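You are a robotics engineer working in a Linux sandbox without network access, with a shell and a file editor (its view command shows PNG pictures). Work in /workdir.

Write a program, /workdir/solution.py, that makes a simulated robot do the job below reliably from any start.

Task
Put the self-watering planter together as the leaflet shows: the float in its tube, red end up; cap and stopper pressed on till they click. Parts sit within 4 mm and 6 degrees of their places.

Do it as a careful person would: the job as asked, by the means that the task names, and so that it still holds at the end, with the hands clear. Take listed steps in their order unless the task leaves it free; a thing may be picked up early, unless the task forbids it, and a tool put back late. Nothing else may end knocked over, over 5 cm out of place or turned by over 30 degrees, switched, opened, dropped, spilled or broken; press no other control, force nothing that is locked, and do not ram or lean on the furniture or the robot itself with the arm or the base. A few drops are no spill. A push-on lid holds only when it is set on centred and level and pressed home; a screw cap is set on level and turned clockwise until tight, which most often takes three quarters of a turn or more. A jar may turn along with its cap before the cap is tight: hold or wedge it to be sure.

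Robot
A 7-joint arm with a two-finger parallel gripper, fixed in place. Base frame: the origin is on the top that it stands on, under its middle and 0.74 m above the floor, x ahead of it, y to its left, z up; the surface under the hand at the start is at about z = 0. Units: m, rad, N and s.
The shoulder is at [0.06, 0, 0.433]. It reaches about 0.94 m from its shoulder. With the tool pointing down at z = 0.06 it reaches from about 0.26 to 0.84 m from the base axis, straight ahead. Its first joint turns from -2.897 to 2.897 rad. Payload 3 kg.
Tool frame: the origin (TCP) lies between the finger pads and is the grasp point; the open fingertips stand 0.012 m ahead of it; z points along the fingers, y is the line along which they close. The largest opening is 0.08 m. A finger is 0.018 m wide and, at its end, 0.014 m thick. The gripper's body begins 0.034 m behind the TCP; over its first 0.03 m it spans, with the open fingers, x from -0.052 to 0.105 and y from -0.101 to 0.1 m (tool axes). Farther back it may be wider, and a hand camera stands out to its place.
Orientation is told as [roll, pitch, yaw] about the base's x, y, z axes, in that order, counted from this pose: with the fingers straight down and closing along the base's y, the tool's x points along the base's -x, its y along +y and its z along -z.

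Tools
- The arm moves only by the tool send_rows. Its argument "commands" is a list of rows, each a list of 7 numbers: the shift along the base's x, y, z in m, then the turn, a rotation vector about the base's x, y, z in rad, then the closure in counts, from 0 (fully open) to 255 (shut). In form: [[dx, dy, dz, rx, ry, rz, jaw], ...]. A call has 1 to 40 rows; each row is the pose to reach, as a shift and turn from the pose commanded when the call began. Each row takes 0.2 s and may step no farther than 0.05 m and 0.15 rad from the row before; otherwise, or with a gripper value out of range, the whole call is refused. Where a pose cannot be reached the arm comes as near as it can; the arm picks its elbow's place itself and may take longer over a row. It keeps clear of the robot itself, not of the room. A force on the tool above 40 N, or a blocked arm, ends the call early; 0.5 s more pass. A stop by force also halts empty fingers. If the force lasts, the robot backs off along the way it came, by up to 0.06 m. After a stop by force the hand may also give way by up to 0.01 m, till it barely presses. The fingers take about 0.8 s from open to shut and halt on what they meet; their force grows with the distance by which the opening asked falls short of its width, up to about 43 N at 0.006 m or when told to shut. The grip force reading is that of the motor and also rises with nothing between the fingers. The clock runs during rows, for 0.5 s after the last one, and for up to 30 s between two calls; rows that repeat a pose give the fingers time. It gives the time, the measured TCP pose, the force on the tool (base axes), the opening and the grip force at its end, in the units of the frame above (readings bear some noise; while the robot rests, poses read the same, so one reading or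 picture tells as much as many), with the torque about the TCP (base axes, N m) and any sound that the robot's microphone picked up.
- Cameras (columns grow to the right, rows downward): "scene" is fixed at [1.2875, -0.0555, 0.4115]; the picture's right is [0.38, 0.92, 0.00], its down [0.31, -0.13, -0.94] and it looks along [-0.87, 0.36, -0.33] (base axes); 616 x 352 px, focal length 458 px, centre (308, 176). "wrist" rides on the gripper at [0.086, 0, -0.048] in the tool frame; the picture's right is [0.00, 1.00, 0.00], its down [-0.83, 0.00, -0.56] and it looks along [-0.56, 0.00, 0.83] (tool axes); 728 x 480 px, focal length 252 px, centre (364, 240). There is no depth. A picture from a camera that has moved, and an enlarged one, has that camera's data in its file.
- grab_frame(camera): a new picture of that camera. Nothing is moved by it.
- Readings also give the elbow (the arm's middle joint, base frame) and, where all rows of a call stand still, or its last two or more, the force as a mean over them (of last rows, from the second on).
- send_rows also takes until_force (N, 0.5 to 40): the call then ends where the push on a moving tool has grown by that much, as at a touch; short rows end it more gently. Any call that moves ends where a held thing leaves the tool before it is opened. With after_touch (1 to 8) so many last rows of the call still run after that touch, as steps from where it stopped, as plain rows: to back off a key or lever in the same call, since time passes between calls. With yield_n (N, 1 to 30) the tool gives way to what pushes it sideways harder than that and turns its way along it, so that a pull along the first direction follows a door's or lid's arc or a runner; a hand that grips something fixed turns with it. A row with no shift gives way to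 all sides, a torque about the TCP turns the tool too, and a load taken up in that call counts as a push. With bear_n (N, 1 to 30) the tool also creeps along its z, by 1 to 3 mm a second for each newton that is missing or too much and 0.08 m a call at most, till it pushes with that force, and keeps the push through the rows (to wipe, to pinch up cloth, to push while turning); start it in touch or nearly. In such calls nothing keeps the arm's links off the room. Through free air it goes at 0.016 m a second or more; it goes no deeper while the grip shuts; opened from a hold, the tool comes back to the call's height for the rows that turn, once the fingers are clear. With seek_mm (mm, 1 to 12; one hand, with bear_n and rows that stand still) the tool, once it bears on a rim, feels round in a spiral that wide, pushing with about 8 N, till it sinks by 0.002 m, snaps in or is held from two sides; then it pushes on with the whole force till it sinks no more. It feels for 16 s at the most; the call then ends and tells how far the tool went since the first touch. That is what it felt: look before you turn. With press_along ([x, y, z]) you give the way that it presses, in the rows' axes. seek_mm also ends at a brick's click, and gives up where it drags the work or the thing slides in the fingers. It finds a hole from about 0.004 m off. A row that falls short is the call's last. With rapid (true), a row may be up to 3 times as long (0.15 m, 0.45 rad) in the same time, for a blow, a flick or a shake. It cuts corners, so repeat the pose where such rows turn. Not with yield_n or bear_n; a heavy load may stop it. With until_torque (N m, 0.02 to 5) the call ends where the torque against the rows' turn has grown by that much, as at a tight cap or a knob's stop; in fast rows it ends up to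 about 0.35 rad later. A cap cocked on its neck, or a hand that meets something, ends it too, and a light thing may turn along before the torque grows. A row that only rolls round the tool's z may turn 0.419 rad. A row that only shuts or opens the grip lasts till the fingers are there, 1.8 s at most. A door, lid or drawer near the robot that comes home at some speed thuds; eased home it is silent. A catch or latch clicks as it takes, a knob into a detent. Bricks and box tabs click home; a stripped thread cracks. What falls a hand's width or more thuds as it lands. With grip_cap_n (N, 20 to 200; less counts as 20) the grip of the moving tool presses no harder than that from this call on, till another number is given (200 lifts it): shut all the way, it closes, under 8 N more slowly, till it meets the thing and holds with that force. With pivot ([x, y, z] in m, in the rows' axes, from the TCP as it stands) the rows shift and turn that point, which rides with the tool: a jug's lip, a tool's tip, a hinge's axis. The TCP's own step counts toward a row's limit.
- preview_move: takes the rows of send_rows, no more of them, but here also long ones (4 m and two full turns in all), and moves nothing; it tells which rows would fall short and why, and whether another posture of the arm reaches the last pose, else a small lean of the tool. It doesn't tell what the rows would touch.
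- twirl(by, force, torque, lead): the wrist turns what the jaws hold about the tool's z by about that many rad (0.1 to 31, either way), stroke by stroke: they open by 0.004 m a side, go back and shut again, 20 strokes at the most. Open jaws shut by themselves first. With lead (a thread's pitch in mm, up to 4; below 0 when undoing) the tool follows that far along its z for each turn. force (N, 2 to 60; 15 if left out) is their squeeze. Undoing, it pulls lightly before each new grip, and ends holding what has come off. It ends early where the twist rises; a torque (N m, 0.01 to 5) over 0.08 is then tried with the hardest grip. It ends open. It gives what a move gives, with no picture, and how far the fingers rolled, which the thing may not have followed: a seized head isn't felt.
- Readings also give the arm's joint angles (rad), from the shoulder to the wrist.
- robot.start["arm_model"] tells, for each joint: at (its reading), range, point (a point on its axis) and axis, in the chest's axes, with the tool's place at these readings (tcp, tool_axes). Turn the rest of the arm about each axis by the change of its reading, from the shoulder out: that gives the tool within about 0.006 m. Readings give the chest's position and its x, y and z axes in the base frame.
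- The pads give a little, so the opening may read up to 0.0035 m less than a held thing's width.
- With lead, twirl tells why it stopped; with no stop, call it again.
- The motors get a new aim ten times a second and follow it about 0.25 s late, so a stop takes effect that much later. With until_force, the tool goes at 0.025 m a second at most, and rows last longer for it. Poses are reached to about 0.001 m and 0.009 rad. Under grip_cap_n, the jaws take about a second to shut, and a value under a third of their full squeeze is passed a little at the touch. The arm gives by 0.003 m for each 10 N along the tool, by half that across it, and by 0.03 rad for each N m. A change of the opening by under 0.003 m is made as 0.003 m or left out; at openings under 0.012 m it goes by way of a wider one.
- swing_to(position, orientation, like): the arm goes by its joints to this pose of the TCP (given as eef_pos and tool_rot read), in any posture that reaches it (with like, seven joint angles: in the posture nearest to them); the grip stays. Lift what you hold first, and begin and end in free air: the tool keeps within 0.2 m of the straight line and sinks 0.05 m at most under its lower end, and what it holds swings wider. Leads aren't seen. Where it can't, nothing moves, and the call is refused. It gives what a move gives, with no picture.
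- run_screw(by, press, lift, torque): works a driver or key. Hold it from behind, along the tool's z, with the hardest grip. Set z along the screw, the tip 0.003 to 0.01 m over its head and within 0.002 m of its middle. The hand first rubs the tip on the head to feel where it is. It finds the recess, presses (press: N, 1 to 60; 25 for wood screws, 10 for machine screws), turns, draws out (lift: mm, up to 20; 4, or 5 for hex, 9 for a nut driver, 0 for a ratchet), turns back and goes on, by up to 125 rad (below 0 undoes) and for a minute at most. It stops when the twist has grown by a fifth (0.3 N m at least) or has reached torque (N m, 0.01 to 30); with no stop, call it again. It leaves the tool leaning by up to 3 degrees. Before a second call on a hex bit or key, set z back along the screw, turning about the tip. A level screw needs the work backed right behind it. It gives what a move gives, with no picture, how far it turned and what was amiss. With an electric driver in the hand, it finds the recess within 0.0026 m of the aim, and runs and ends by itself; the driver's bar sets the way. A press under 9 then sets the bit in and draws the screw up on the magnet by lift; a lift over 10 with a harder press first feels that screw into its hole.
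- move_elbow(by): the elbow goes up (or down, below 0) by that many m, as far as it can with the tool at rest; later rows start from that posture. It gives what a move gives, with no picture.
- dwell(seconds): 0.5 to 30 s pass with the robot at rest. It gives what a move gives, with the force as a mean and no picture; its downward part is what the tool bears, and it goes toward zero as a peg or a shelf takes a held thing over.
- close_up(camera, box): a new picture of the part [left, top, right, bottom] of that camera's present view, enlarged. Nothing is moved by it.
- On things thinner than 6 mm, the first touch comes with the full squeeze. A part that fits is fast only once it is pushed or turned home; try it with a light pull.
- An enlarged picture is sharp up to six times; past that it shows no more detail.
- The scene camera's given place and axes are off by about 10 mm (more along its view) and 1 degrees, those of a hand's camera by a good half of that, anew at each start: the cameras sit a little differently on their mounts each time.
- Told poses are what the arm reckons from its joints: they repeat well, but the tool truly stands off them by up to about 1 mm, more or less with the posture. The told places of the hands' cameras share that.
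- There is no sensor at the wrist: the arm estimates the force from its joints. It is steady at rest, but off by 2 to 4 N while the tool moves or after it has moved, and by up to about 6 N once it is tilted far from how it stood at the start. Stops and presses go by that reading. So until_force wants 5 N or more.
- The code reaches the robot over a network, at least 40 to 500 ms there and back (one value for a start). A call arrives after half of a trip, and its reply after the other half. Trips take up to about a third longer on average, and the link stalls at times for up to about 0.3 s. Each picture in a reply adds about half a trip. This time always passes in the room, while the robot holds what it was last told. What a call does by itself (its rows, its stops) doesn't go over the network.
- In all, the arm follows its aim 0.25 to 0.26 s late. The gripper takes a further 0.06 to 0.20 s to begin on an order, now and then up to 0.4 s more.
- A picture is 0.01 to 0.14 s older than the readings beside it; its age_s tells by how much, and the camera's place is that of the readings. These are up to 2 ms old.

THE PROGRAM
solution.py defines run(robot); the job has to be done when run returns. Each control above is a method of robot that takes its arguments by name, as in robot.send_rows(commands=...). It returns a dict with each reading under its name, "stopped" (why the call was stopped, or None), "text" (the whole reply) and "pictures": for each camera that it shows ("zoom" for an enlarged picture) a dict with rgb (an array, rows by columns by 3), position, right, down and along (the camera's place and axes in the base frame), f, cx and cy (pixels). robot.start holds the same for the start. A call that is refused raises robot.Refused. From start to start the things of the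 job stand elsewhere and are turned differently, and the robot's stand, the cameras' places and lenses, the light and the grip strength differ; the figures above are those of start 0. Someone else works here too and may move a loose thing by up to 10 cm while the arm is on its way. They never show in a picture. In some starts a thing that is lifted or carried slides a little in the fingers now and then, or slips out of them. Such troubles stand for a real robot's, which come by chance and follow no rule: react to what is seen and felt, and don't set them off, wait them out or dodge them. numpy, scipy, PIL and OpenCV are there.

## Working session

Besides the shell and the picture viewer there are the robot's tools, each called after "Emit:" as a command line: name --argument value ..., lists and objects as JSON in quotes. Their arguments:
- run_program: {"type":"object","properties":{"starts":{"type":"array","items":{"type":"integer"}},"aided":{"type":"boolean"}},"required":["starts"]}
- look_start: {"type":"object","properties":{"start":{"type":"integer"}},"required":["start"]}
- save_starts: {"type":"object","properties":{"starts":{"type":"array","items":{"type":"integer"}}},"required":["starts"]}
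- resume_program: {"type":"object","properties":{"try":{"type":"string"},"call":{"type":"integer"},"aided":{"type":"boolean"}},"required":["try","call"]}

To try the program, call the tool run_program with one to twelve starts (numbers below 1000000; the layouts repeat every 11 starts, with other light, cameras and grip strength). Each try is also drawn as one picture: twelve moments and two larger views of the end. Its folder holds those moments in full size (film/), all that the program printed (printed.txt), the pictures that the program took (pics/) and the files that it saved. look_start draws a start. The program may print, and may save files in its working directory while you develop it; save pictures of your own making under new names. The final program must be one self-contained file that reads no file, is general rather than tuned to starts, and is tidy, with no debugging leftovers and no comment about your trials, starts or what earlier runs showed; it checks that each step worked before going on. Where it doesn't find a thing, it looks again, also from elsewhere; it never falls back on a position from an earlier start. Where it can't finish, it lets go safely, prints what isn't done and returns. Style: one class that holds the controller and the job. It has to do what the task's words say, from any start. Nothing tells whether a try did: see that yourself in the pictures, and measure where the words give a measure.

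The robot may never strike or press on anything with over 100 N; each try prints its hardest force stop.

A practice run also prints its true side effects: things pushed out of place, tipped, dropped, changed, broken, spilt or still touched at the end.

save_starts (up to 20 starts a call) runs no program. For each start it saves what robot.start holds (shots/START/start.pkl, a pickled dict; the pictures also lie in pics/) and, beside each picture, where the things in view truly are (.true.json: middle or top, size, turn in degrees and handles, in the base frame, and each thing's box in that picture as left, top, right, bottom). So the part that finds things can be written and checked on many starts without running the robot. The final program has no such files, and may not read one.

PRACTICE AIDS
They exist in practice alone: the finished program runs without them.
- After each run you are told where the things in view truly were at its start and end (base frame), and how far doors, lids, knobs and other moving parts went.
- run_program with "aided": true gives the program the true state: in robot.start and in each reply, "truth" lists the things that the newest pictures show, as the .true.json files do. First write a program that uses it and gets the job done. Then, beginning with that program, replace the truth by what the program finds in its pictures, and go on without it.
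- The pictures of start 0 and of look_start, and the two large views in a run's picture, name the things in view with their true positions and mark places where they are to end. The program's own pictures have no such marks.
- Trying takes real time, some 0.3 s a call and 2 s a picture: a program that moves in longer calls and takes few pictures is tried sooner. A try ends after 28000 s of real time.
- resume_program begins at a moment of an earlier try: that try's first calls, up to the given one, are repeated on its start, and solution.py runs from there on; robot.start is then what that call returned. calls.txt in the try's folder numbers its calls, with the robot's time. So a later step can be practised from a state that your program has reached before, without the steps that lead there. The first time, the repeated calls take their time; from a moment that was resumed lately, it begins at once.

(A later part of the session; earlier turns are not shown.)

```bash
cd /workdir/dev; RAW=1 python3 show.py 047_start226 2 0.7 227 231; cp ../v/a.png ../v/b.png; cd ..; W=175 dev/v.sh 047_start229 | awk '/^find #126/{p++} p>0' | head -24; sed -n '/^def grips/,/^def /p' src/b_parts.py; sed -n '/    def plans/,/    def hindrances/p;/    def free_seats/,/# ----/p' src/d_job.py
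```

```text
find #126 6.7s (True, 'stopper@[0.506 0.096 0.015] err[ 0.9 -0.7  0.3] tilt89.4/94')
plan #127 7.0s ('stopper', (array([ 0.513,  0.087,  0.017,  2.211, -0.46 ,  0.   ]), np.float64(0.049), array([0., 0., 1.]), np.float64(6.98)))
   #128 t296 [0.506 0.096 0.17 ] [2.09 0.   0.  ] gap 0.0491 F [-1.0, -1.3, -1.2] q [ 0.4  0.3 -0.1  2.5  0.1  0.3 -1.9]    
   #129 t299 [0.513 0.087 0.072] [ 2.22 -0.46 -0.  ] gap 0.0491 F [-1.3, -1.1, -2.0] q [-0.   0.6  0.1  2.2  0.6  0.6 -2.7]    
refresh #130 0.2s (True, 'stopper@[0.506 0.096 0.015] err[ 1.1 -0.6  0.3] tilt89.4/94')
   #131 t301 [0.513 0.087 0.072] [ 2.21 -0.46  0.  ] gap 0.0491 F [-1.0, -1.9, -1.9] q [-0.   0.6  0.1  2.2  0.6  0.6 -2.7]    
   #132 t305 [0.513 0.087 0.017] [ 2.22 -0.46 -0.  ] gap 0.0491 F [-0.6, -2.1, 0.1] q [-0.   0.8  0.1  2.2  0.6  0.5 -2.7] 7   
between_fingers #133 0.1s (np.True_, 'stopper@[0.506 0.096 0.015] err[ 1.1 -0.6  0.3] tilt89.4/94')
   #134 t307 [0.513 0.087 0.017] [ 2.22 -0.46 -0.  ] gap 0.0288 F [-0.6, -2.1, 0.1] q [-0.   0.8  0.1  2.2  0.6  0.5 -2.7]    
   #135 t309 [0.513 0.087 0.056] [ 2.22 -0.46 -0.  ] gap 0.0288 F [-0.7, -1.0, -1.4] q [-0.   0.7  0.1  2.2  0.6  0.6 -2.7]    
pick #135 20.2s (True, 'stopper', 'aside')
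low_way #135 0.7s [[0.51, 0.09, 0.06, 2.22], [0.51, 0.09, 0.06, 0.59]]
   #137 t316 [0.511 0.09  0.057] [ 0.71  0.74 -0.  ] gap 0.0288 F [-2.7, -0.5, 1.2] q [ 1.1  1.1 -0.8  1.9  0.5  1.2 -0.7]    
   #138 t320 [0.51  0.092 0.059] [0.27 1.1  0.01] gap 0.0288 F [-3.5, 0.1, 0.0] q [ 0.8  1.3 -0.7  1.4  0.5  1.8 -0.4]    
sight_load #139 0.0s ('stopper@[0.509 0.09  0.046] err[-0.5 -0.6  0.3] tilt0.3/5', np.float64(1.0))
   #140 t323 [0.511 0.092 0.039] [ 0.25  1.1  -0.01] gap 0.0288 F [-3.9, -0.8, -0.8] q [ 0.7  1.3 -0.7  1.4  0.5  1.8 -0.4] 15   
   #141 t325 [0.511 0.092 0.033] [0.27 1.1  0.01] gap 0.0288 F [-2.9, -0.7, -0.2] q [ 0.7  1.4 -0.7  1.4  0.5  1.8 -0.4] 6   
lower #141 0.0s (True, 'stopper', array([ 0.2, -0. ,  8.7]), 9, array([ 0.26,  1.1 , -0.  ]))
   #142 t327 [0.511 0.092 0.033] [0.27 1.1  0.01] gap 0.0378 F [-2.9, -0.7, 0.0] q [ 0.7  1.4 -0.7  1.4  0.5  1.8 -0.4]    
   #143 t329 [0.51  0.093 0.099] [0.27 1.1  0.01] gap 0.0378 F [-3.5, -0.3, -1.2] q [ 0.8  1.2 -0.7  1.5  0.5  1.8 -0.4]    
insert #143 1.4s (True, 'stopper')
   #144 t330 [0.51  0.092 0.099] [0.27 1.1  0.01] F [-3.5, -0.3, -1.2] q [ 0.8  1.2 -0.7  1.5  0.5  1.8 -0.4]    
   #146 t334 [0.569 0.106 0.223] [ 0.26  0.4  -0.01] F [-0.4, -0.5, 0.3] q [ 1.1  0.7 -1.   2.   0.6  1.2 -0.5]    
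   #149 t340 [0.534 0.104 0.17 ] [0. 0. 0.] F [-1.0, -1.3, -0.8] q [ 1.3  0.6 -1.   2.4  1.   0.6 -0.5]    
def grips_across(kind, place):
    """(cost, tool frame, the part's frame, width) of the ways to take a part by its sides."""
    spins, stances = [(0, spin) for spin in np.arange(48) * np.pi / 24], kind.stances
    erect = not (kind.symmetry or 0.3 < tilt(place) < 2.8)
    if tilt(place) > 0.3:
        levels = enumerate(filter(None, (kind.stances[0][2], kind.low_level)))
        stances = [(0.6 * abs(lean) + rank, lean, level)
                   for rank, level in levels for lean in np.arange(-3.1, 3.15, 0.1)]
        if tilt(place) < 2.8:
            spins = [(5 * abs(roll), np.arctan2(place[2, 1], place[2, 0]) + side + roll)
                     for side in (0, np.pi) for roll in (0, 0.3, -0.3)]
    for (cost, lean, level), (extra, spin) in itertools.product(stances, spins):
        height = level + max(0.012 * np.cos(lean) + 0.009 * abs(np.sin(lean)), 0.006)
        spun = place @ upright(0, 0, 0, spin)
        tool = spun @ tool_frame(np.array([0.003 * (kind is SEEDLING) * np.sin(lean), 0, height, 0, lean, 0]))
        yield cost + extra, tool, spun if erect else canonical(kind, place), girth(kind, level)


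def grips_along(kind, place):
def grips(kind, place, ground):
    """The ways to have a part between the pads. A lying one may be met askew: the closing pads then square it."""
    lying = 1.1 < tilt(place) < 2.0
    for cost, tool, held, width in [*grips_across(kind, place), *(grips_along(kind, place) if lying else ())]:
        rise = max(0, ground + 0.002 - apply(tool, corners(finger_boxes(width + 0.009)[:2]))[:, 2].min())
        if tool[2, 2] > -0.6 or rise > abs(tool[2, :3]) @ [0.009, 0, 0.012] - 0.003:
            continue
        tool[:3, 3] += rise * (UP - tool[2, 1] * tool[:3, 1]) / (1 - tool[2, 1] ** 2)
        for skew in (0, 0.2, -0.2, 0.4, -0.4) if lying and (abs(tool[2, 1]) < 0.1 or cost >= 3) else (0,):
            pose = pose_of(frame(tool[:3, 3], turn(skew * UP) @ tool[:3, :3]))
            yield SimpleNamespace(cost=cost + 15 * skew ** 2, pose=pose, grasp=np.linalg.inv(tool) @ held, width=width,
                                  span=width / np.cos(skew) + 0.021 * abs(np.tan(skew)))


def shoving(skin, way, ground, *angles):
    def plans(self, item, target):
        """Holds for a thing: to take it to its seat, if one is given, or to where it can be taken better."""
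        holds, asides = self.holds(item), [] if item.carrier else self.free_seats(item)
        if tilt(item.place) > 0.5:
            yield from (self.plan(item, aside, holds) for aside in asides if tilt(aside.rest) < 0.1)
        direct = target and self.plan(item, target, holds)
        cramped = item is self.deck and item.place[2, 3] < 0.003 and not (direct and direct.cost < 7)
        yield from map(self.plan_tow, (GAUGE_HOLE, *BASKET_HOLES) if cramped else ())
        yield direct
        yield from (self.plan(item, aside, holds) for aside in asides
                    if tilt(item.place) < 0.5 or tilt(aside.rest) > 0.1)

    def hindrances(self, item):
    def free_seats(self, item):
        """Places on the bare table before the row to put a thing down: more upright if it can be, else as it lay."""
        around = cKDTree(self.obstacles([item])[:, :2])
        middle = local(self.row, self.trough.place[:3, 3])[0]
        points = [apply(self.row, [middle + along, -0.19, 0]) for along in np.arange(-0.3, 0.5, 0.025)]
        points = sorted((point for point in points if around.query(point[:2])[0] > 0.085),
                        key=lambda point: abs(norm((point - SHOULDER)[:2]) - 0.47))
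        points = points[:1] + [point for point in points if norm(point - points[0]) > 0.07][:1]
        rests = [np.eye(4)]
        if tilt(item.place) > 2.3:
            rests = [on_side(item.part, side) for side in (1, -1)] + [laid(item.part, angle) for angle in (1.9, -1.9)]
        if tilt(item.place) > 0.3:
            rests.append(grounded(item.part, canonical(item.part, item.place)[:3, :3]))
        return [seat(item.part, None, point, 0.01, (0, 0.009), rest=rest) for rest in rests for point in points]

    # ------------------------------------------------------------ looking
```

View /workdir/v/b.png

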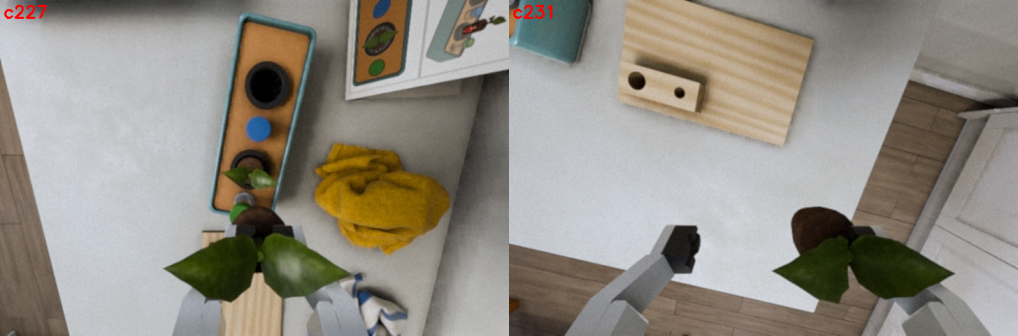

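```bash
cd /workdir; ls; wc -l src/*.py; cat dev/drops.txt; sed -n 1,330p src/d_job.py
```

```text
__pycache__
dev
mk.sh
mont.py
pics
runs
shots
solution.py
src
src_025
src_029
src_031
src_033
src_039
src_044
src_045
src_046
start0
v
   302 src/a_geometry.py
   241 src/b_parts.py
   466 src/c_vision.py
  1072 src/d_job.py
  2081 total
{}


# ---------------------------------------------------------------- the job

POSE_SCALE = np.array([1, 1, 1, 0.15, 0.15, 0.15])
LEAST_RELEASE_COST = 1.0
FEELING_SPOTS = np.vstack([np.zeros(3), ring(0.0017, 0, count=6), ring(0.0033, 0, count=12)])


def among(pose, poses):
    return any(norm((pose - other) * POSE_SCALE) < 0.04 for other in poses)


def thing(number, kind):
    """place is where it was last known to be, origin where it was last taken from; carrier is what it is built into."""
    return SimpleNamespace(number=number, part=kind, place=None, origin=None, carrier=None, missing=True)


def seat(kind, carrier, offset, depth=0.0, drop=(0, 0), clicks=False, rest=np.eye(4)):
    """Where a part goes in its carrier's frame, how deep it goes in, and from how far above it may be let go.

    Without a carrier it is a place on the table, where the part is to lie as rest tells.
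    """
    return SimpleNamespace(part=kind, carrier=carrier, offset=frame(offset), depth=depth, drop=drop, clicks=clicks,
                           rest=rest)


def seat_place(target, spin=0.0):
    place = target.offset @ upright(0, 0, 0, spin) @ target.rest
    return target.carrier.place @ place if target.carrier else place


def askew(place, target):
    """How far a part at a place is turned in its seat."""
    symmetry = target.carrier and target.part.symmetry
    return wrap(heading(place) - heading(seat_place(target)), symmetry) if symmetry else 0.0


class PlanterAssembler:
    def __init__(self, robot):
        self.robot = robot
        self.reading = robot.start
        self.pose = self.measured_pose(None)
        self.jaw = 0.0
        self.clicked = False
        picture = robot.start['pictures']['wrist']
        self.gains = colour_cast(picture['rgb'])
        self.mount = np.eye(4)
        self.camera = np.linalg.inv(tool_frame(self.pose)) @ make_view(picture, 1, self.mount).told
        self.things = [thing(*entry) for entry in enumerate((TROUGH, DECK, STOPPER, CAP, FLOAT, BOARD, TUBE,
                                                             BASKET, BASKET, SEEDLING, SEEDLING))]
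        self.trough, self.deck, self.stopper, self.cap, self.float, self.board, self.tube = self.things[:7]
        self.clutter = np.zeros((0, 3))
        self.row = np.eye(4)
        self.bumps = []
        self.lowest = 0.0
        self.held = None
        self.grasp = None
        self.width = None

    # ------------------------------------------------------------ moving

    def measured_pose(self, yaw):
        return pose_of(tool_frame(np.r_[self.reading['eef_pos'], self.reading['tool_rot'][::-1]]), yaw)

    def rows_to(self, poses):
        start, rows, before = tool_frame(self.pose), [], np.zeros(3)
        for tool in map(tool_frame, poses):
            rotvec = Rotation.from_matrix(tool[:3, :3] @ start[:3, :3].T).as_rotvec()
            laps = [rotvec * (1 + lap * 2 * np.pi / (norm(rotvec) + 1e-9)) for lap in (0, -1, 1)]
            before = min(laps, key=lambda option: norm(option - before))
            rows.append([float(value) for value in (*(tool[:3, 3] - start[:3, 3]), *before, self.jaw)])
        return rows

    def send(self, poses, **options):
        """One call of rows; True where the hand got to the last pose, with its load if it had one."""
        self.reading = self.robot.send_rows(commands=self.rows_to(poses), **options)
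        self.clicked |= any(sound in str(self.reading.get('heard')) for sound in ('snap', 'click'))
        self.pose = self.measured_pose(self.pose[3])
        arrived = not self.reading['stopped'] and norm((self.pose - poses[-1]) * POSE_SCALE) < 0.008
        if self.held and (self.reading['finger_gap'] < 0.5 * self.width or 'left the' in str(self.reading['stopped'])):
            self.held.place, self.held.missing, self.held = self.load_place(), True, None
            return False
        return arrived

    def move(self, poses, step=0.04, **options):
        """Goes through the poses, halting briefly at corners; False where it was stopped."""
        legs = [self.pose, *poses]
        rows = []
        for index, (a, b) in enumerate(itertools.pairwise(legs)):
            rows += spread([a, b], step, 0.12)
            ahead = (legs[index + 2] - b)[:3] if index + 2 < len(legs) else (a - b)[:3]
            if ahead @ (b - a)[:3] < 0.7 * norm(ahead) * norm((b - a)[:3]):
                rows.append(b)
        while rows:
            count = min(40, int((np.cumsum(abs(np.diff([self.pose, *rows], axis=0))[:, 3:].sum(1)) < 2.8).sum()))
            if not self.send(rows[:count], **options):
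                return False
            rows = rows[count:]
        return True

    def follow(self, route):
        """Takes a route through free air; where the arm meets something, it backs off and shuns that place."""
        path, load = spread([self.pose, *route], 0.01, 0.05), self.held
        if self.move(route, 0.02 if load else 0.045):
            return True
        if self.reading['stopped'] and self.held is load:
            index = int(np.argmin(norm((path - self.pose) * POSE_SCALE)))
            self.bumps.append(path[min(index + 2, len(path) - 1)])
            self.move([path[max(index - 6, 0)]], 0.02)
        return False

    def unwind(self):
        """Where the arm is wound round its pole, leans far back or has rolled its wrist over, swings it to rights.

        It does so in free air, well before the row if it can get there.
        """
        joints, wound = self.reading['joint angles'], behind_pole(self.reading['elbow'], self.pose[:3])
        if self.held or not (wound or joints[1] < -0.7 or abs(joints[4]) > 1.6 or joints[5] < -0.3):
            return
        if wound:
            self.follow(round_back(self.pose))
        rests = {bearing: SHOULDER + turn(bearing * UP) @ [0.42, 0, -0.1] for bearing in np.arange(-0.9, 1, 0.3)}
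        here = azimuth(self.pose)
        bearings = sorted(rests, key=lambda at: max(local(self.row, rests[at])[1], -0.2) + 0.01 * abs(at - here))
        goals = (np.r_[swung(self.pose, to)[:2], max(self.pose[2], z), swung(self.pose, to)[3:]]
                 for to, z in ((bearings[0], 0.26), (bearings[0], 0.2), (bearings[0], 0.15), (here, 0.3)))
        route = None if wound else next(filter(None, map(self.route_to, goals)), None)
        if route and self.follow(route) or self.pose[2] > 0.25:
            for bearing in bearings * (9 if wound else 1):
                if self.swing(rests[bearing], bearing):
                    break

    def swing(self, position, bearing):
        """Goes by the joints to an easy posture; False where the arm finds no way there."""
        try:
            self.reading = self.robot.swing_to(position=position.tolist(), orientation=[0, 0, float(bearing)],
                                               like=[float(bearing), *EASY_POSTURE])
        except self.robot.Refused:
            return False
        self.pose = self.measured_pose(None)
        return True

    def creep(self, pose, step, force):
        """Goes toward a pose till it touches something; a stop counts only once a second start gets no farther."""
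        load = self.held
        for attempt in range(4):
            before = self.pose
            if self.move([before, pose], step, until_force=force) or self.held is not load:
                return
            if attempt and norm((self.pose - before)[:3]) < 0.002 or norm((self.pose - pose)[:3]) < 0.005:
                return

    def grip(self, opening):
        self.jaw = float(255 * (1 - min(opening, 0.08) / 0.08))
        self.send([self.pose])

    def in_reach(self, poses):
        try:
            return not self.robot.preview_move(commands=self.rows_to(poses)).get('would fall short')
        except self.robot.Refused:
            return False

    def load_place(self):
        return tool_frame(self.pose) @ self.grasp

    # ------------------------------------------------------------ planning

    def strain(self, pose):
        """As strain, but out of bounds too where the wrist would touch something, or the arm has met something."""
        wrist = wrist_balls(pose)
        barred = any(norm(self.clutter - ball[:3]).min(initial=ball[2]) < ball[3] for ball in wrist)
        if (wrist[:, 2] - wrist[:, 3]).min() < 0.15:
            barred |= any(distance(item.place, item.part.bounds, wrist, 0.06) < 0 for item in self.things
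                          if not item.missing and item is not self.held)
        return strain(pose, self.row) + 2 * (barred or among(pose, self.bumps))

    def obstacles(self, without=(), near=None):
        points = np.vstack([ROBOT_SKIN] + [apply(item.place, item.part.skin) for item in self.things
                                           if not item.missing and item not in (*without, self.held)])
        points = np.vstack([balls(points, 0.0), balls(self.clutter, 0.015)])
        return points if near is None else points[norm(points[:, :3] - near[:3]) < 0.33]

    def bodies(self, opening, load=None):
        """load: (part, its frame in the tool's) of what the hand carries."""
        return hand_bodies(opening, self.camera) + ([(load[1], load[0].bounds)] if load else [])

    def ground(self, point):
        """The level of what lies under a point."""
        tops = [(self.board, 0.009)] + [(self.deck, 0.063)] * bool(self.deck.carrier)
        return max([0.0] + [level for item, level in tops if not item.missing
                            and (abs(local(item.place, point[:3])) < item.part.bounds[0, 1])[:2].all()])

    def routes(self, start, goal, opening, load=None, without=()):
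        """Ways between two poses, up, round and down, that keep clear of everything.

        The empty hand may pass the robot itself about as closely as it stands at the start.
        """
        obstacles, hand, loaded = self.obstacles(without), self.bodies(opening), self.bodies(opening, load)
        if not load:
            obstacles[:len(ROBOT_SKIN), 3] = clearance(start, hand, obstacles[:len(ROBOT_SKIN)], floor=False) - 0.02
        least, bound = max(goal[2], self.lowest), max(1, self.strain(start) + 0.1)
        base = max(start[2], least)
        above = np.arange(base, max(base, 0.4) + 0.01, 0.015 if load else 0.03)
        below = np.arange(least, base - 0.03, 0.03)
        ceiling = next((z for z in np.arange(start[2], 0.5, 0.02)
                        if self.strain(np.r_[start[:2], z + 0.02, start[3:]]) >= bound), np.inf)
        for heights, detour in itertools.product((above, below), DETOURS):
            for height in heights:
                ends = [np.r_[pose[:2], height, pose[3:]] for pose in (start, goal)]
                middle = detour(*ends)
                ends[0][2] = min(height, ceiling)
                level = [ends[0], *middle, ends[1]]
                legs = (([ends[0], *level], loaded, 0.012),
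                        ([start, ends[0]], loaded if height < base else hand, -0.001),
                        ([ends[1], goal], loaded, -0.001))
                if all(self.strain(pose) < bound and clearance(pose, bodies, obstacles) > room
                       for leg, bodies, room in legs for pose in spread(leg, 0.02, 0.15)):
                    yield [*level, goal]
                    break

    def route_to(self, goal, then=(), first=()):
        """A way to a pose, by those in first, after which the arm can also follow the poses in then; or None."""
        start, load = [self.pose, *first][-1], self.held and (self.held.part, self.grasp)
        routes = ([*first, *route] for route in self.routes(start, goal, self.reading['finger_gap'], load))
        return next((route for route in routes if self.in_reach([*route, *then])), None)

    def low_way(self, goal):
        """Poses that take the load toward a goal at its present level, so that it would not fall far."""
        obstacles, bodies, ways = self.obstacles(), self.bodies(self.width, (self.held.part, self.grasp)), [[self.pose]]

        def free(pose):
            return self.strain(pose) < 0.8 and clearance(pose, bodies, obstacles) > 0.012

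        for aside, angles in itertools.product((0, 0.05, 0.1, 0.15), (goal[3:], self.pose[3:])):
            ways.append([self.pose])
            for corner in (self.pose, np.r_[goal[:2], self.pose[2], angles]):
                leg = [ways[-1][-1], shifted(corner, -aside * self.row[:3, 1])]
                ways[-1].append([leg[0], *itertools.takewhile(free, spread(leg, 0.02, 0.15))][-1])
        return min(ways, key=lambda way: norm((way[-1] - goal) * [1, 1, 0, 0.04, 0.04, 0.04]))[1:]

    def approaches(self, pose, bodies, obstacles, floor=True):
        """(clearance, direction) of the better of two ways to leave a pose: straight up, or back along the fingers."""
        least = clearance(pose, bodies, obstacles, 0.012, floor)
        if least < 0.001:
            return least, UP
        ways = []
        for way in (UP, -tool_frame(pose)[:3, 2]):
            ways.append((min(least, *(clearance(shifted(pose, way * back), bodies, obstacles, 0.012)
                                      for back in (0.012, 0.026, 0.04, 0.055, 0.07))), way))
            if ways[-1][0] > least - 0.001:
                break
        return max(ways, key=lambda entry: entry[0])

    def holds(self, item):
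        """The ways to take a thing, each with a cost."""
        kind, found = item.part, []
        obstacles, others = (self.obstacles(without, item.place[:3, 3]) for without in ([], [item]))
        for hold in grips(kind, item.place, self.ground(apply(item.place, kind.middle))):
            effort = self.strain(hold.pose)
            for spare in (0.018, 0.009) if effort < 1 else ():
                opening = min(hold.span + spare, 0.08)
                room, way = self.approaches(hold.pose, self.bodies(opening), obstacles)
                if room > 0.001:
                    room = clearance(hold.pose, self.bodies(opening), others, 0.012)
                    cost = (hold.cost + 3 * effort ** 2 + 30 * (0.018 - spare) + 0.012 / (room + 0.001)
                            + 0.1 * abs(hold.pose[3] - self.pose[3]))
                    found.append(SimpleNamespace(**{**vars(hold), 'cost': cost}, opening=opening, way=way, release=None,
                                                 hover=shifted(hold.pose, 0.055 * way)))
                    if room > 0.008:
                        break
        return found

    def releases(self, item, grasp, width, target, yaw):
        """The ways to put a thing that is held so into its seat, the cheapest first; yaw is the hand's before.

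        Only with a thing that is in the hand already may the fingers graze it as they leave.
        """
        kind, found = item.part, []
        obstacles = self.obstacles([item], seat_place(target)[:3, 3])
        drops = np.linspace(*target.drop, min(int(np.ptp(target.drop) / 0.003), 6) + 1)
        for spin in np.arange(48) * np.pi / 24 if kind is not DECK or not target.carrier else [0]:
            place = seat_place(target, spin)
            home = pose_of(place @ np.linalg.inv(grasp))
            if abs(home[4:]).max() > 1.2 or self.strain(home) > 1:
                continue
            if not target.carrier and distance(place, kind.bounds, obstacles) < 0.012:
                continue
            for graze, drop, spare in itertools.product((0.001, 0.006) if item is self.held else (0.001,), drops,
                                                        (0.018, 0.007) if kind is SEEDLING else (0.007,)):
                pose, bodies = shifted(home, drop * UP), self.bodies(width + spare)
                room = clearance(pose, bodies, obstacles, 0.012)
                if room > 0.0015:
                    own = [balls(apply(tool_frame(at) @ grasp, kind.skin), -graze) for at in (pose, home)]
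                    free, way = self.approaches(pose, bodies, np.vstack([obstacles, *own]))
                    if free > 0.001:
                        cost = (3 * self.strain(pose) ** 2 + 0.012 / (room + 0.001) + 100 * (drop - drops[0])
                                + 0.25 * abs(pose[3] - yaw) + 5 * (abs(askew(place, target)) > 0.1)
                                + 2 * (graze > 0.001))
                        found.append(SimpleNamespace(pose=pose, way=way, spin=spin, drop=drop, opening=width + spare,
                                                     hover=shifted(home, (target.depth + 0.025) * UP), cost=cost))
                        break
        return sorted(found, key=lambda release: release.cost)

    def way_out(self, item, hold):
        """Poses that lift a grasped thing, out from under the robot's plate if need be; or None."""
        pose = hold.pose
        if item.part is not DECK:
            return [shifted(pose, (0.06 if item.part in (TUBE, FLOAT) else 0.04) * UP)]
        if norm(self.trough.place[:2, 3] - pose[:2]) < 0.1:
            return [shifted(pose, 0.05 * UP)]
        obstacles, loaded = self.obstacles([item], pose), self.bodies(hold.width, (item.part, hold.grasp))

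        def judge(cell, path):
            step = pose + np.r_[cell * [0.01, 0.01, 0.014, 0.08], 0, 0]
            room = clearance(step, loaded, obstacles, 0.012) if cell[2] > 0 and self.strain(step) < 1 else 0
            return (-step[2] - 4 * room, step) if room > (0.004 if path else 0.001) else None

        return next((path for path in best_first([(0, 0, 1, 0)], judge, 900) if path[-1][2] > pose[2] + 0.09), None)

    def plan(self, item, target, holds):
        """The cheapest hold with which the arm can take a thing to its seat, with the way there; or None."""
        holds, known, tries = [copy.copy(hold) for hold in holds], {}, 0
        while holds and tries < 30:
            hold = min(holds, key=lambda option: option.cost)
            if hold.release is None:
                key = tuple(hold.grasp[:3].round(3).flat)
                if key not in known:
                    known[key] = self.releases(item, hold.grasp, hold.width, target, hold.pose[3])
                if known[key]:
```

```bash
cd /workdir; sed -n 330,700p src/d_job.py
```

```text
                if known[key]:
                    hold.release = known[key][0]
                    hold.cost += hold.release.cost - LEAST_RELEASE_COST
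                    continue
            else:
                tries, hold.target = tries + 1, target
                if self.complete(item, hold):
                    return hold
                for other in holds:
                    other.cost += 1.5 * (norm((other.pose - hold.pose)[3:5] * [1, 2]) < 0.3)
            holds = [other for other in holds if other is not hold]
        return None

    def complete(self, item, hold):
        """Finds the ways to a hold and from there to its release; False where the arm can't follow any."""
        hold.lift = self.way_out(item, hold)
        if hold.lift:
            onward = self.routes(hold.lift[-1], hold.release.hover, hold.width, (item.part, hold.grasp), [item])
            for hold.route, carry in zip(self.routes(self.pose, hold.hover, hold.opening), itertools.cycle(onward)):
                if self.in_reach([*hold.route, hold.pose, *hold.lift, *carry, hold.release.pose]):
                    return True
        return False

    def tow_paths(self, hole):
        """Ways to drag the lying deck by a hole, first those that leave its neck in the open and in reach."""
        place, bodies, others = self.deck.place, self.bodies(0.08), self.obstacles([self.deck])
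        robot_skin, around = cKDTree(ROBOT_SKIN), cKDTree(others[:, :2])
        tight = distance(place, DECK.bounds, others, 0.012) - 0.004

        def judge(cell, path):
            where = apply(place, [hole, 0, 0])[:2] + 0.012 * cell[:2]
            pose = pose_of(tool_frame(hooked(*where, *0.12 * cell[2:])), path[-1].pose[3] if path else None)
            deck = towed(path[-1].deck if path else place, hole, where)
            if (not 0.3 < abs(pose[5]) < 0.65 or self.strain(pose) > 0.9 or wrist_bend(pose) < 0.15
                    or clearance(pose, bodies, others[:0]) < 0.001 or robot_skin.query(arm_joints(pose)[1])[0] < 0.074
                    or path and climbs(pose, unit(np.r_[where - path[-1].where, 0]))):
                return None
            room = (clearance(pose, bodies, others, floor=False) if path
                    else self.approaches(pose, bodies, others, floor=False)[0])
            if room < 0.007 or distance(deck, DECK.bounds, others) < tight:
                return None
            lack = max(0.075 - around.query(deck[:2, 3])[0], 0) + 0.3 * max(abs(azimuth(deck[:2, 3])) - 2.3, 0)
            return lack - 2 * room, SimpleNamespace(pose=pose, where=where, deck=deck, lack=lack)

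        starts, paths = itertools.product([0], [0], range(52), range(-4, 6), (-5, -4, -3, 3, 4, 5)), []
        for path in best_first(starts, judge, 9000):
            paths.append(path)
            if not path[-1].lack:
                break
        return sorted((path for path in paths if path[0].lack - path[-1].lack > 0.02), key=lambda path: path[-1].lack)

    def plan_tow(self, hole):
        """The best way in which the arm can drag the deck to where the hand has room to take its neck; or None."""
        bodies, others, barred = self.bodies(0.08), self.obstacles([self.deck]), []
        for path in self.tow_paths(hole):
            pose, *drag = (step.pose for step in path)
            if len(barred) > 15 or any(among(step.pose, barred) for step in path):
                continue
            (_, way), (room, back) = (self.approaches(at, bodies, others, False) for at in (pose, drag[-1]))
            if room < 0.007:
                continue
            hover, stages = shifted(pose, 0.055 * way), [pose, *drag[::4], drag[-1]]
            route = self.route_to(hover, stages)
            if route:
                return SimpleNamespace(pose=pose, hover=hover, route=route, lift=drag, way=back, opening=0.08,
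                                       target=None, spot=[hole, 0, 0], trail=[step.deck for step in path])
            route = self.route_to(hover, [pose])
            barred.append(next((stage for count, stage in enumerate(stages, 1)
                                if not (route and self.in_reach(route + stages[:count]))), pose))
        return None

    def plan_shove(self, item):
        """A way to push a lying thing into the open with the shut fingers, along its axis if it can be; or None."""
        skin, bodies = apply(item.place, item.part.skin), self.bodies(0)
        everything, others = (self.obstacles(without, item.place[:3, 3]) for without in ([], [item]))
        floor = self.ground(skin.mean(0))
        walls = others[others[:, 2] > floor + 0.005]
        around, tight = cKDTree(walls[:, :2]), min(distance(item.place, item.part.bounds, walls), 0) - 0.004
        ways = []
        for angle in np.arctan2(item.place[1, 2], item.place[0, 2]) + np.arange(12) * np.pi / 6:
            way, best = turn(angle * UP)[:, 0], (0, 0)
            for reach in np.arange(0.01, 0.13, 0.01):
                if distance(frame(reach * way) @ item.place, item.part.bounds, walls) < tight:
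                    break
                room = np.quantile(around.query((skin + reach * way)[:, :2])[0], 0.8)
                far = max(0, norm((skin.mean(0) + reach * way - SHOULDER)[:2]) - 0.62)
                best = max(best, (0.3 + min(room, 0.09) - 0.1 * reach - far, reach))
            if best[1] > 0.015:
                ways.append((best[0] + 0.05 * abs(way @ item.place[:3, 2]) ** 4, best[1] + 0.006, way))
        for _, reach, way in sorted(ways, key=lambda entry: -entry[0]):
            options = []
            for angles in itertools.product(np.arange(24) * np.pi / 12, (0, 0.3, -0.3, 0.6), (0, 0.3, -0.3)):
                pose = pose_of(tool_frame(shoving(skin, way, floor, *angles)))
                path = spread([pose, shifted(pose, reach * way)], 0.02, 1)
                if max(self.strain(pose), self.strain(path[-1])) < 1:
                    room, back = self.approaches(pose, bodies, everything)
                    if room > 0.001 and all(clearance(step, bodies, others, 0.012) > 0.001 for step in path):
                        options.append((self.strain(pose) + abs(pose[4:]).sum() + 0.005 / room, pose, path[-1], back))
            for _, pose, end, back in sorted(options, key=lambda option: option[0])[:10]:
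                room, out = self.approaches(end, bodies, others)
                route = room > 0.001 and self.route_to(shifted(pose, 0.055 * back), [pose, end])
                if route:
                    return SimpleNamespace(pose=pose, hover=route[-1], route=route, lift=[end], way=out, opening=0,
                                           target=None, spot=item.part.middle,
                                           trail=[item.place, frame((reach - 0.006) * way) @ item.place])
        return None

    def plans(self, item, target):
        """Holds for a thing: to take it to its seat, if one is given, or to where it can be taken better."""
        holds, asides = self.holds(item), [] if item.carrier else self.free_seats(item)
        if tilt(item.place) > 0.5:
            yield from (self.plan(item, aside, holds) for aside in asides if tilt(aside.rest) < 0.1)
        direct = target and self.plan(item, target, holds)
        cramped = item is self.deck and item.place[2, 3] < 0.003 and not (direct and direct.cost < 7)
        yield from map(self.plan_tow, (GAUGE_HOLE, *BASKET_HOLES) if cramped else ())
        yield direct
        yield from (self.plan(item, aside, holds) for aside in asides
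                    if tilt(item.place) < 0.5 or tilt(aside.rest) > 0.1)

    def hindrances(self, item):
        """The loose things that are in the way of a thing's grips, first those that bar the most."""
        loose = [other for other in self.things if other.part.stances and not other.carrier and not other.missing]
        fixed = self.obstacles(loose, item.place[:3, 3])
        holds = [(hold.pose, self.bodies(hold.span + 0.009))
                 for hold in grips(item.part, item.place, self.ground(apply(item.place, item.part.middle)))]
        holds = [hold for hold in holds if self.strain(hold[0]) < 1 and self.approaches(*hold, fixed)[0] > 0.001]
        near = [other for other in loose if other is not item and norm((other.place - item.place)[:3, 3]) < 0.2]
        counts = [sum(self.approaches(*hold, skin)[0] < 0.002 for hold in holds)
                  for skin in (balls(apply(other.place, other.part.skin), 0.0) for other in near)]
        return [near[index] for index in np.argsort(counts)[::-1] if counts[index]]

    def free_seats(self, item):
        """Places on the bare table before the row to put a thing down: more upright if it can be, else as it lay."""
        around = cKDTree(self.obstacles([item])[:, :2])
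        middle = local(self.row, self.trough.place[:3, 3])[0]
        points = [apply(self.row, [middle + along, -0.19, 0]) for along in np.arange(-0.3, 0.5, 0.025)]
        points = sorted((point for point in points if around.query(point[:2])[0] > 0.085),
                        key=lambda point: abs(norm((point - SHOULDER)[:2]) - 0.47))
        points = points[:1] + [point for point in points if norm(point - points[0]) > 0.07][:1]
        rests = [np.eye(4)]
        if tilt(item.place) > 2.3:
            rests = [on_side(item.part, side) for side in (1, -1)] + [laid(item.part, angle) for angle in (1.9, -1.9)]
        if tilt(item.place) > 0.3:
            rests.append(grounded(item.part, canonical(item.part, item.place)[:3, :3]))
        return [seat(item.part, None, point, 0.01, (0, 0.009), rest=rest) for rest in rests for point in points]

    # ------------------------------------------------------------ looking

    def look(self, around=None):
        """A picture of the wrist camera, enlarged to the given points if there are any."""
        tool = tool_frame(self.pose)
        if around is None:
            picture = self.robot.grab_frame(camera='wrist')['pictures']['wrist']
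        else:
            whole = self.robot.start['pictures']['wrist']
            size = np.array(whole['rgb'].shape[1::-1])
            lens = SimpleNamespace(eye=tool @ self.camera @ self.mount, f=whole['f'], centre=size / 2)
            pixels = project(lens, around)
            low, high = np.clip(pixels.min(0) - 25, 0, size - 120), np.clip(pixels.max(0) + 25, 120, size)
            picture = self.robot.close_up(camera='wrist', box=[int(edge) for edge in (*low, *high)])['pictures']['zoom']
        view = make_view(picture, self.gains, self.mount)
        view.tool = tool
        covers = [(tool, finger_boxes(self.reading['finger_gap'])), (np.eye(4), [MOUNTING_PLATE, POLE])]
        return screened(view, covers + [(self.board.place, [RACK])] * (not self.board.missing))

    def hover_over(self, point, range_, yaw=None, lean=0.4):
        """Brings the camera to look at a point from about that far; that lean of the hand looks straight down."""
        self.unwind()
        sight = self.camera[:3, :3] @ np.array([0, -0.2, 0.98])
        obstacles, options = self.obstacles(), []
        bodies = self.bodies(0.08, self.held and (self.held.part, self.grasp))
        for angles in itertools.product(np.arange(24) * np.pi / 12, (0.4, 0.2, 0.0, -0.2, -0.4, 0.6)):
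            tool = tool_frame(np.array([0, 0, 0, *angles, 0]))
            tool[:3, 3] = point[:3] - apply(tool, self.camera[:3, 3] + range_ * sight)
            tool[2, 3] = max(tool[2, 3], self.lowest)
            pose = pose_of(tool)
            if self.strain(pose) < 0.8 and clearance(pose, bodies, obstacles, 0.04) > 0.03:
                turning = 0.25 * abs(pose[3] - self.pose[3]) if yaw is None else abs(wrap(pose[3] - yaw))
                options.append((2 * abs(pose[4] - lean) + self.strain(pose) + turning, pose))
        routes = (self.route_to(pose) for _, pose in sorted(options, key=lambda option: option[0])[:12])
        route = next(filter(None, routes), None)
        return route is not None and self.follow(route)

    def candidates(self, view, item, rests, near, radius):
        """(support, place) of what resembles a thing in a view and is no other thing, the best first."""
        others = [other.place[:3, 3] for other in self.things
                  if other is not item and other.part is item.part and not other.missing]
        ground = self.ground if item.part.size[0] < 0.1 else lambda point: 0.0
        return [(quality, place) for quality, place in detect(view, item.part, rests, near, radius, ground)
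                if all(norm(other - place[:3, 3]) > 0.025 for other in others)]

    def adopt(self, view, item, near, radius):
        """Searches a view for a standing thing that isn't where it was, or hasn't been seen yet."""
        kind = item.part
        for quality, place in self.candidates(view, item, standing(kind), near, radius)[:1]:
            if quality > kind.sure:
                item.place = settled(view, kind, place, self.ground(place[:3, 3]) if kind.size[0] < 0.1 else 0.0)
                item.missing = False
                return True
        return False

    def confirm(self, view, item, slack=0.0):
        """The place near its last one, or slack farther, at which a view shows a loose thing; or None."""
        give = (0.005, 0.005, 0, 0, 0, 0.1 if item.part.symmetry or tilt(item.place) > 0.5 else 0)
        shifts = np.vstack([np.zeros(3), ring(slack, 0, count=6 * bool(slack))])
        fits = [align([view], item.part, frame(shift) @ item.place, give) for shift in shifts]
        quality = np.array([support(view, item.part, fit) for fit in fits])
        best = np.argmax(quality - 0.05 * shifts.any(1))
        return fits[best] if quality[best] > 0.6 * item.part.sure else None

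    def refresh(self, view, wanted):
        """Measures the wanted thing, and follows the other loose things that were moved; False where it isn't shown."""
        shown = False
        self.follow_board(view)
        for item in self.things:
            if item.carrier or item is self.held or item.part in (TROUGH, BOARD):
                continue
            if item.place is None:
                self.adopt(view, item, view.eye[:3, 3], 0.25)
            elif norm(item.place[:3, 3] - view.eye[:3, 3]) < 0.45 and outline(view, item.part, item.place).share > 0.4:
                place = None if item.missing else self.confirm(view, item, 0.005 * (item is wanted))
                if place is not None and item is wanted:
                    item.place, shown = place, True
                elif place is None and (item.missing or contrast(view, item.part, item.place)[0] < 0.1):
                    adopted = item.part is not TUBE and self.adopt(view, item, item.place[:3, 3], 0.13)
                    shown |= adopted and item is wanted
        return shown

    def follow_board(self, view):
        """Takes note where a view shows that the board was moved, with the tube that stands in its rack."""
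        before = self.board.place
        if (self.board.missing or norm(before[:3, 3] - view.eye[:3, 3]) > 0.45
                or outline(view, BOARD, before).share < 0.5 or contrast(view, BOARD, before)[0] > 0.55):
            return
        for quality, place in detect(view, BOARD, standing(BOARD), before[:3, 3], 0.13)[:1]:
            place = align([view], BOARD, settled(view, BOARD, place, 0), (0.005, 0.005, 0, 0, 0, 0.03))
            if quality > BOARD.sure and contrast(view, BOARD, place)[0] > contrast(view, BOARD, before)[0] + 0.25:
                self.board.place = turned_like(place, before)
                if norm(self.tube.place[:3, 3] - apply(before, TUBE_SOCKET)) < 0.005:
                    self.tube.place = self.board.place @ frame(TUBE_SOCKET)

    def stations(self):
        """Points of the table to look at: along the line of work that the scene camera shows, then all in reach."""
        picture = self.robot.grab_frame(camera='scene')['pictures']['scene']
        view = make_view(picture, colour_cast(picture['rgb']), np.eye(4))
        troughs = detect(view, TROUGH, standing(TROUGH), SHOULDER, 0.8)
        trough = troughs[0][1] if troughs else upright(*self.pose[:2], 0, azimuth(self.pose) + np.pi / 2)
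        boards = [found for side in (-0.3, 0.3)
                  for found in detect(view, BOARD, standing(BOARD), apply(trough, [side, 0, 0]), 0.12)]
        quality, board = max(boards, key=lambda found: found[0], default=(0, None))
        self.set_row(board if quality > BOARD.sure else trough, 0.02)
        along = self.row[:3, 0] * np.sign(self.row[:3, 0] @ (trough[:3, 3] - SHOULDER))
        yield from (trough[:3, 3] * [1, 1, 0] + side * along for side in (0, -0.3, 0.3))
        grid = [SHOULDER * [1, 1, 0] + turn(angle * UP)[:, 0] * radius
                for angle in np.arange(-2.2, 2.3, 0.55) for radius in (0.38, 0.65)]
        yield from sorted(grid, key=lambda point: norm(point - trough[:3, 3]))[:9]

    def set_row(self, place, margin=0.0):
        place = upright(*place[:2, 3], 0, heading(place) + np.pi * (local(place, SHOULDER)[1] > 0))
        self.row = place @ frame((0, -margin, 0))

    def survey(self):
        """Finds all things and what stands around them, and calibrates the camera on the way."""
        self.grip(0.08)
        pairs, views, sides = [], [], [1.6, 3.1]
        for count, point in enumerate(self.stations(), 1):
            self.lowest = 0.3
            if self.hover_over(point, 0.42):
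                first = self.look()
                aside = [shifted(self.pose, side * tool_frame(self.pose)[:3, 1]) for side in (0.04, -0.04)]
                self.follow([min(aside, key=lambda pose: self.strain(pose) + local(self.row, pose[:3])[1])])
                pairs.append((first, self.look()))
                views += pairs[-1]
                self.study(views, first)
            self.lowest = 0.0
            if count < 3:
                continue
            self.clutter = self.unexplained(pairs)
            for yaw in list(sides) if count == 3 or not self.board.missing else ():
                point = point if self.board.missing else self.board.place[:3, 3]
                if self.hover_over(point, 0.3, azimuth(point) + yaw):
                    if not self.board.missing:
                        sides.remove(yaw)
                    views.append(self.look())
                    self.study(views, views[-1])
                    self.clutter = self.unexplained(pairs)
            if not any(item.missing for item in self.things):
                return

    def study(self, views, view):
        """Looks for the things still missing in a new view, and fits the camera's mount to all that is known."""
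        for item in self.things:
            if item.missing and item.part not in (BOARD, TUBE):
                self.adopt(view, item, view.eye[:3, 3], 0.35)
        self.forget_strays()
        if (self.board.missing and not self.float.missing
                and self.adopt(view, self.board, self.float.place[:3, 3], 0.15)):
            self.board.place = min((self.board.place @ upright(0, 0, 0, flip) for flip in (0, np.pi)),
                                   key=lambda place: norm(apply(place, RACK[0]) - self.float.place[:3, 3]))
        if not self.board.missing:
            self.set_row(self.board.place)
            if self.tube.missing:
                self.tube.place = self.board.place @ frame(TUBE_SOCKET)
                self.tube.missing = self.confirm(view, self.tube) is None
        known = [(item, [other for other in views if norm(other.eye[:3, 3] - item.place[:3, 3]) < 0.55] or [view])
                 for item in self.things if not (item.missing or item.carrier or item is self.deck.carrier)]
        for item, near in known:
            if item.part not in (TROUGH, BOARD, DECK):
                level = self.ground(item.place[:3, 3])
                item.place = settled(near[-1], item.part, item.place, min(level, 0.009))
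        sightings = [entry for entry in known if entry[0].part in (DECK, STOPPER, CAP, BASKET) or len(known) < 5]
        if sightings and not self.deck.carrier:
            self.mount = calibrate(sightings, self.mount)
        for other in views:
            other.eye = other.told @ self.mount
        for item, near in known:
            give = (0.01, 0.01, 0, 0, 0, 0.05 * bool(item.part.symmetry))
            item.place = align(near, item.part, item.place, give, 0.008)

    def forget_strays(self):
        """The small parts come together on one board: a find far from the others is a picture on the leaflet."""
        finds = [item for item in self.things
                 if item.part not in (TROUGH, BOARD, DECK) and not (item.missing or item.carrier)]
        if len(finds) > 2:
            middle = np.median([item.place[:3, 3] for item in finds], 0)
            for item in finds:
                if norm(item.place[:3, 3] - middle) > 0.35:
                    item.place, item.missing = None, True

    def unexplained(self, pairs):
        """The raised points in pairs of views that belong to no known thing, each with a column down to the table."""
        points = np.vstack([np.zeros((0, 3))] + [raised_points(*pair) for pair in pairs])
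        known = [apply(item.place, item.part.skin) for item in self.things if not item.missing]
        points = points[cKDTree(np.vstack([ROBOT_SKIN, *known])[:, :2]).query(points[:, :2])[0] > 0.04]
        columns = [points[points[:, 2] > drop] - drop * UP for drop in np.arange(0, 0.4, 0.025)]
        return np.unique(np.round(np.vstack(columns) / 0.012), axis=0) * 0.012

    def find(self, item):
        """Looks for a loose thing, however it lies: from above its last place, then from round about."""
        if item.place is None:
            self.survey()
            return not item.missing
        kind, last = item.part, apply(item.place, item.part.middle) * [1, 1, 0]
        former = [item.place] * int(apply(item.place, kind.skin)[:, 2].min() < self.ground(last) + 0.005)
        former += [item.origin] * (item.origin is not None)
        shifts = ((0, 0), (0, -0.16), (0.16, 0), (-0.16, 0), (0, 0.1), (0.24, -0.22), (-0.24, -0.22))
        points = [last + self.row[:3, :2] @ shift for shift in shifts] + [place[:3, 3] * [1, 1, 0] for place in former]
        item.missing, self.lowest, finds, tried = True, 0.16, [], []
        self.grip(0.08)
        for point in points:
            if not self.hover_over(point, 0.3):
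                continue
            view = self.look_for(item)
            hints = [(quality, place, apply(place, kind.middle)) for rests in (standing(kind), *fallen(kind))
                     for quality, place in self.candidates(view, item, rests, point, 0.2)]
            for place in former:
                place = align([view], kind, place, (0.003, 0.003, 0, 0, 0, 0.1 * bool(kind.symmetry)), 0.005)
                near = norm(place[:2, 3] - point[:2]) < 0.05
                hints += [(max(support(view, kind, place), 0.5 * kind.sure * near), place, apply(place, kind.middle))]
            hints = [hint for hint in sorted(hints, key=lambda hint: -hint[0])
                     if hint[0] > 0.4 * kind.sure and all(norm(hint[2] - spot) > 0.02 for spot in tried)]
            if hints:
                point = hints[0][2]
                places = [turned_like(place, item.place) if kind.holes else place
                          for _, place, middle in hints if norm(middle - point) < 0.05]
                finds.append(locate([view, *self.side_views(item, point)], kind, places, self.ground))
                tried.append(point)
                if finds[-1][0] > 0.85 * kind.sure:
                    break
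        quality, place = max(finds, key=lambda find: find[0], default=(0, None))
        if quality > 0.6 * kind.sure:
```

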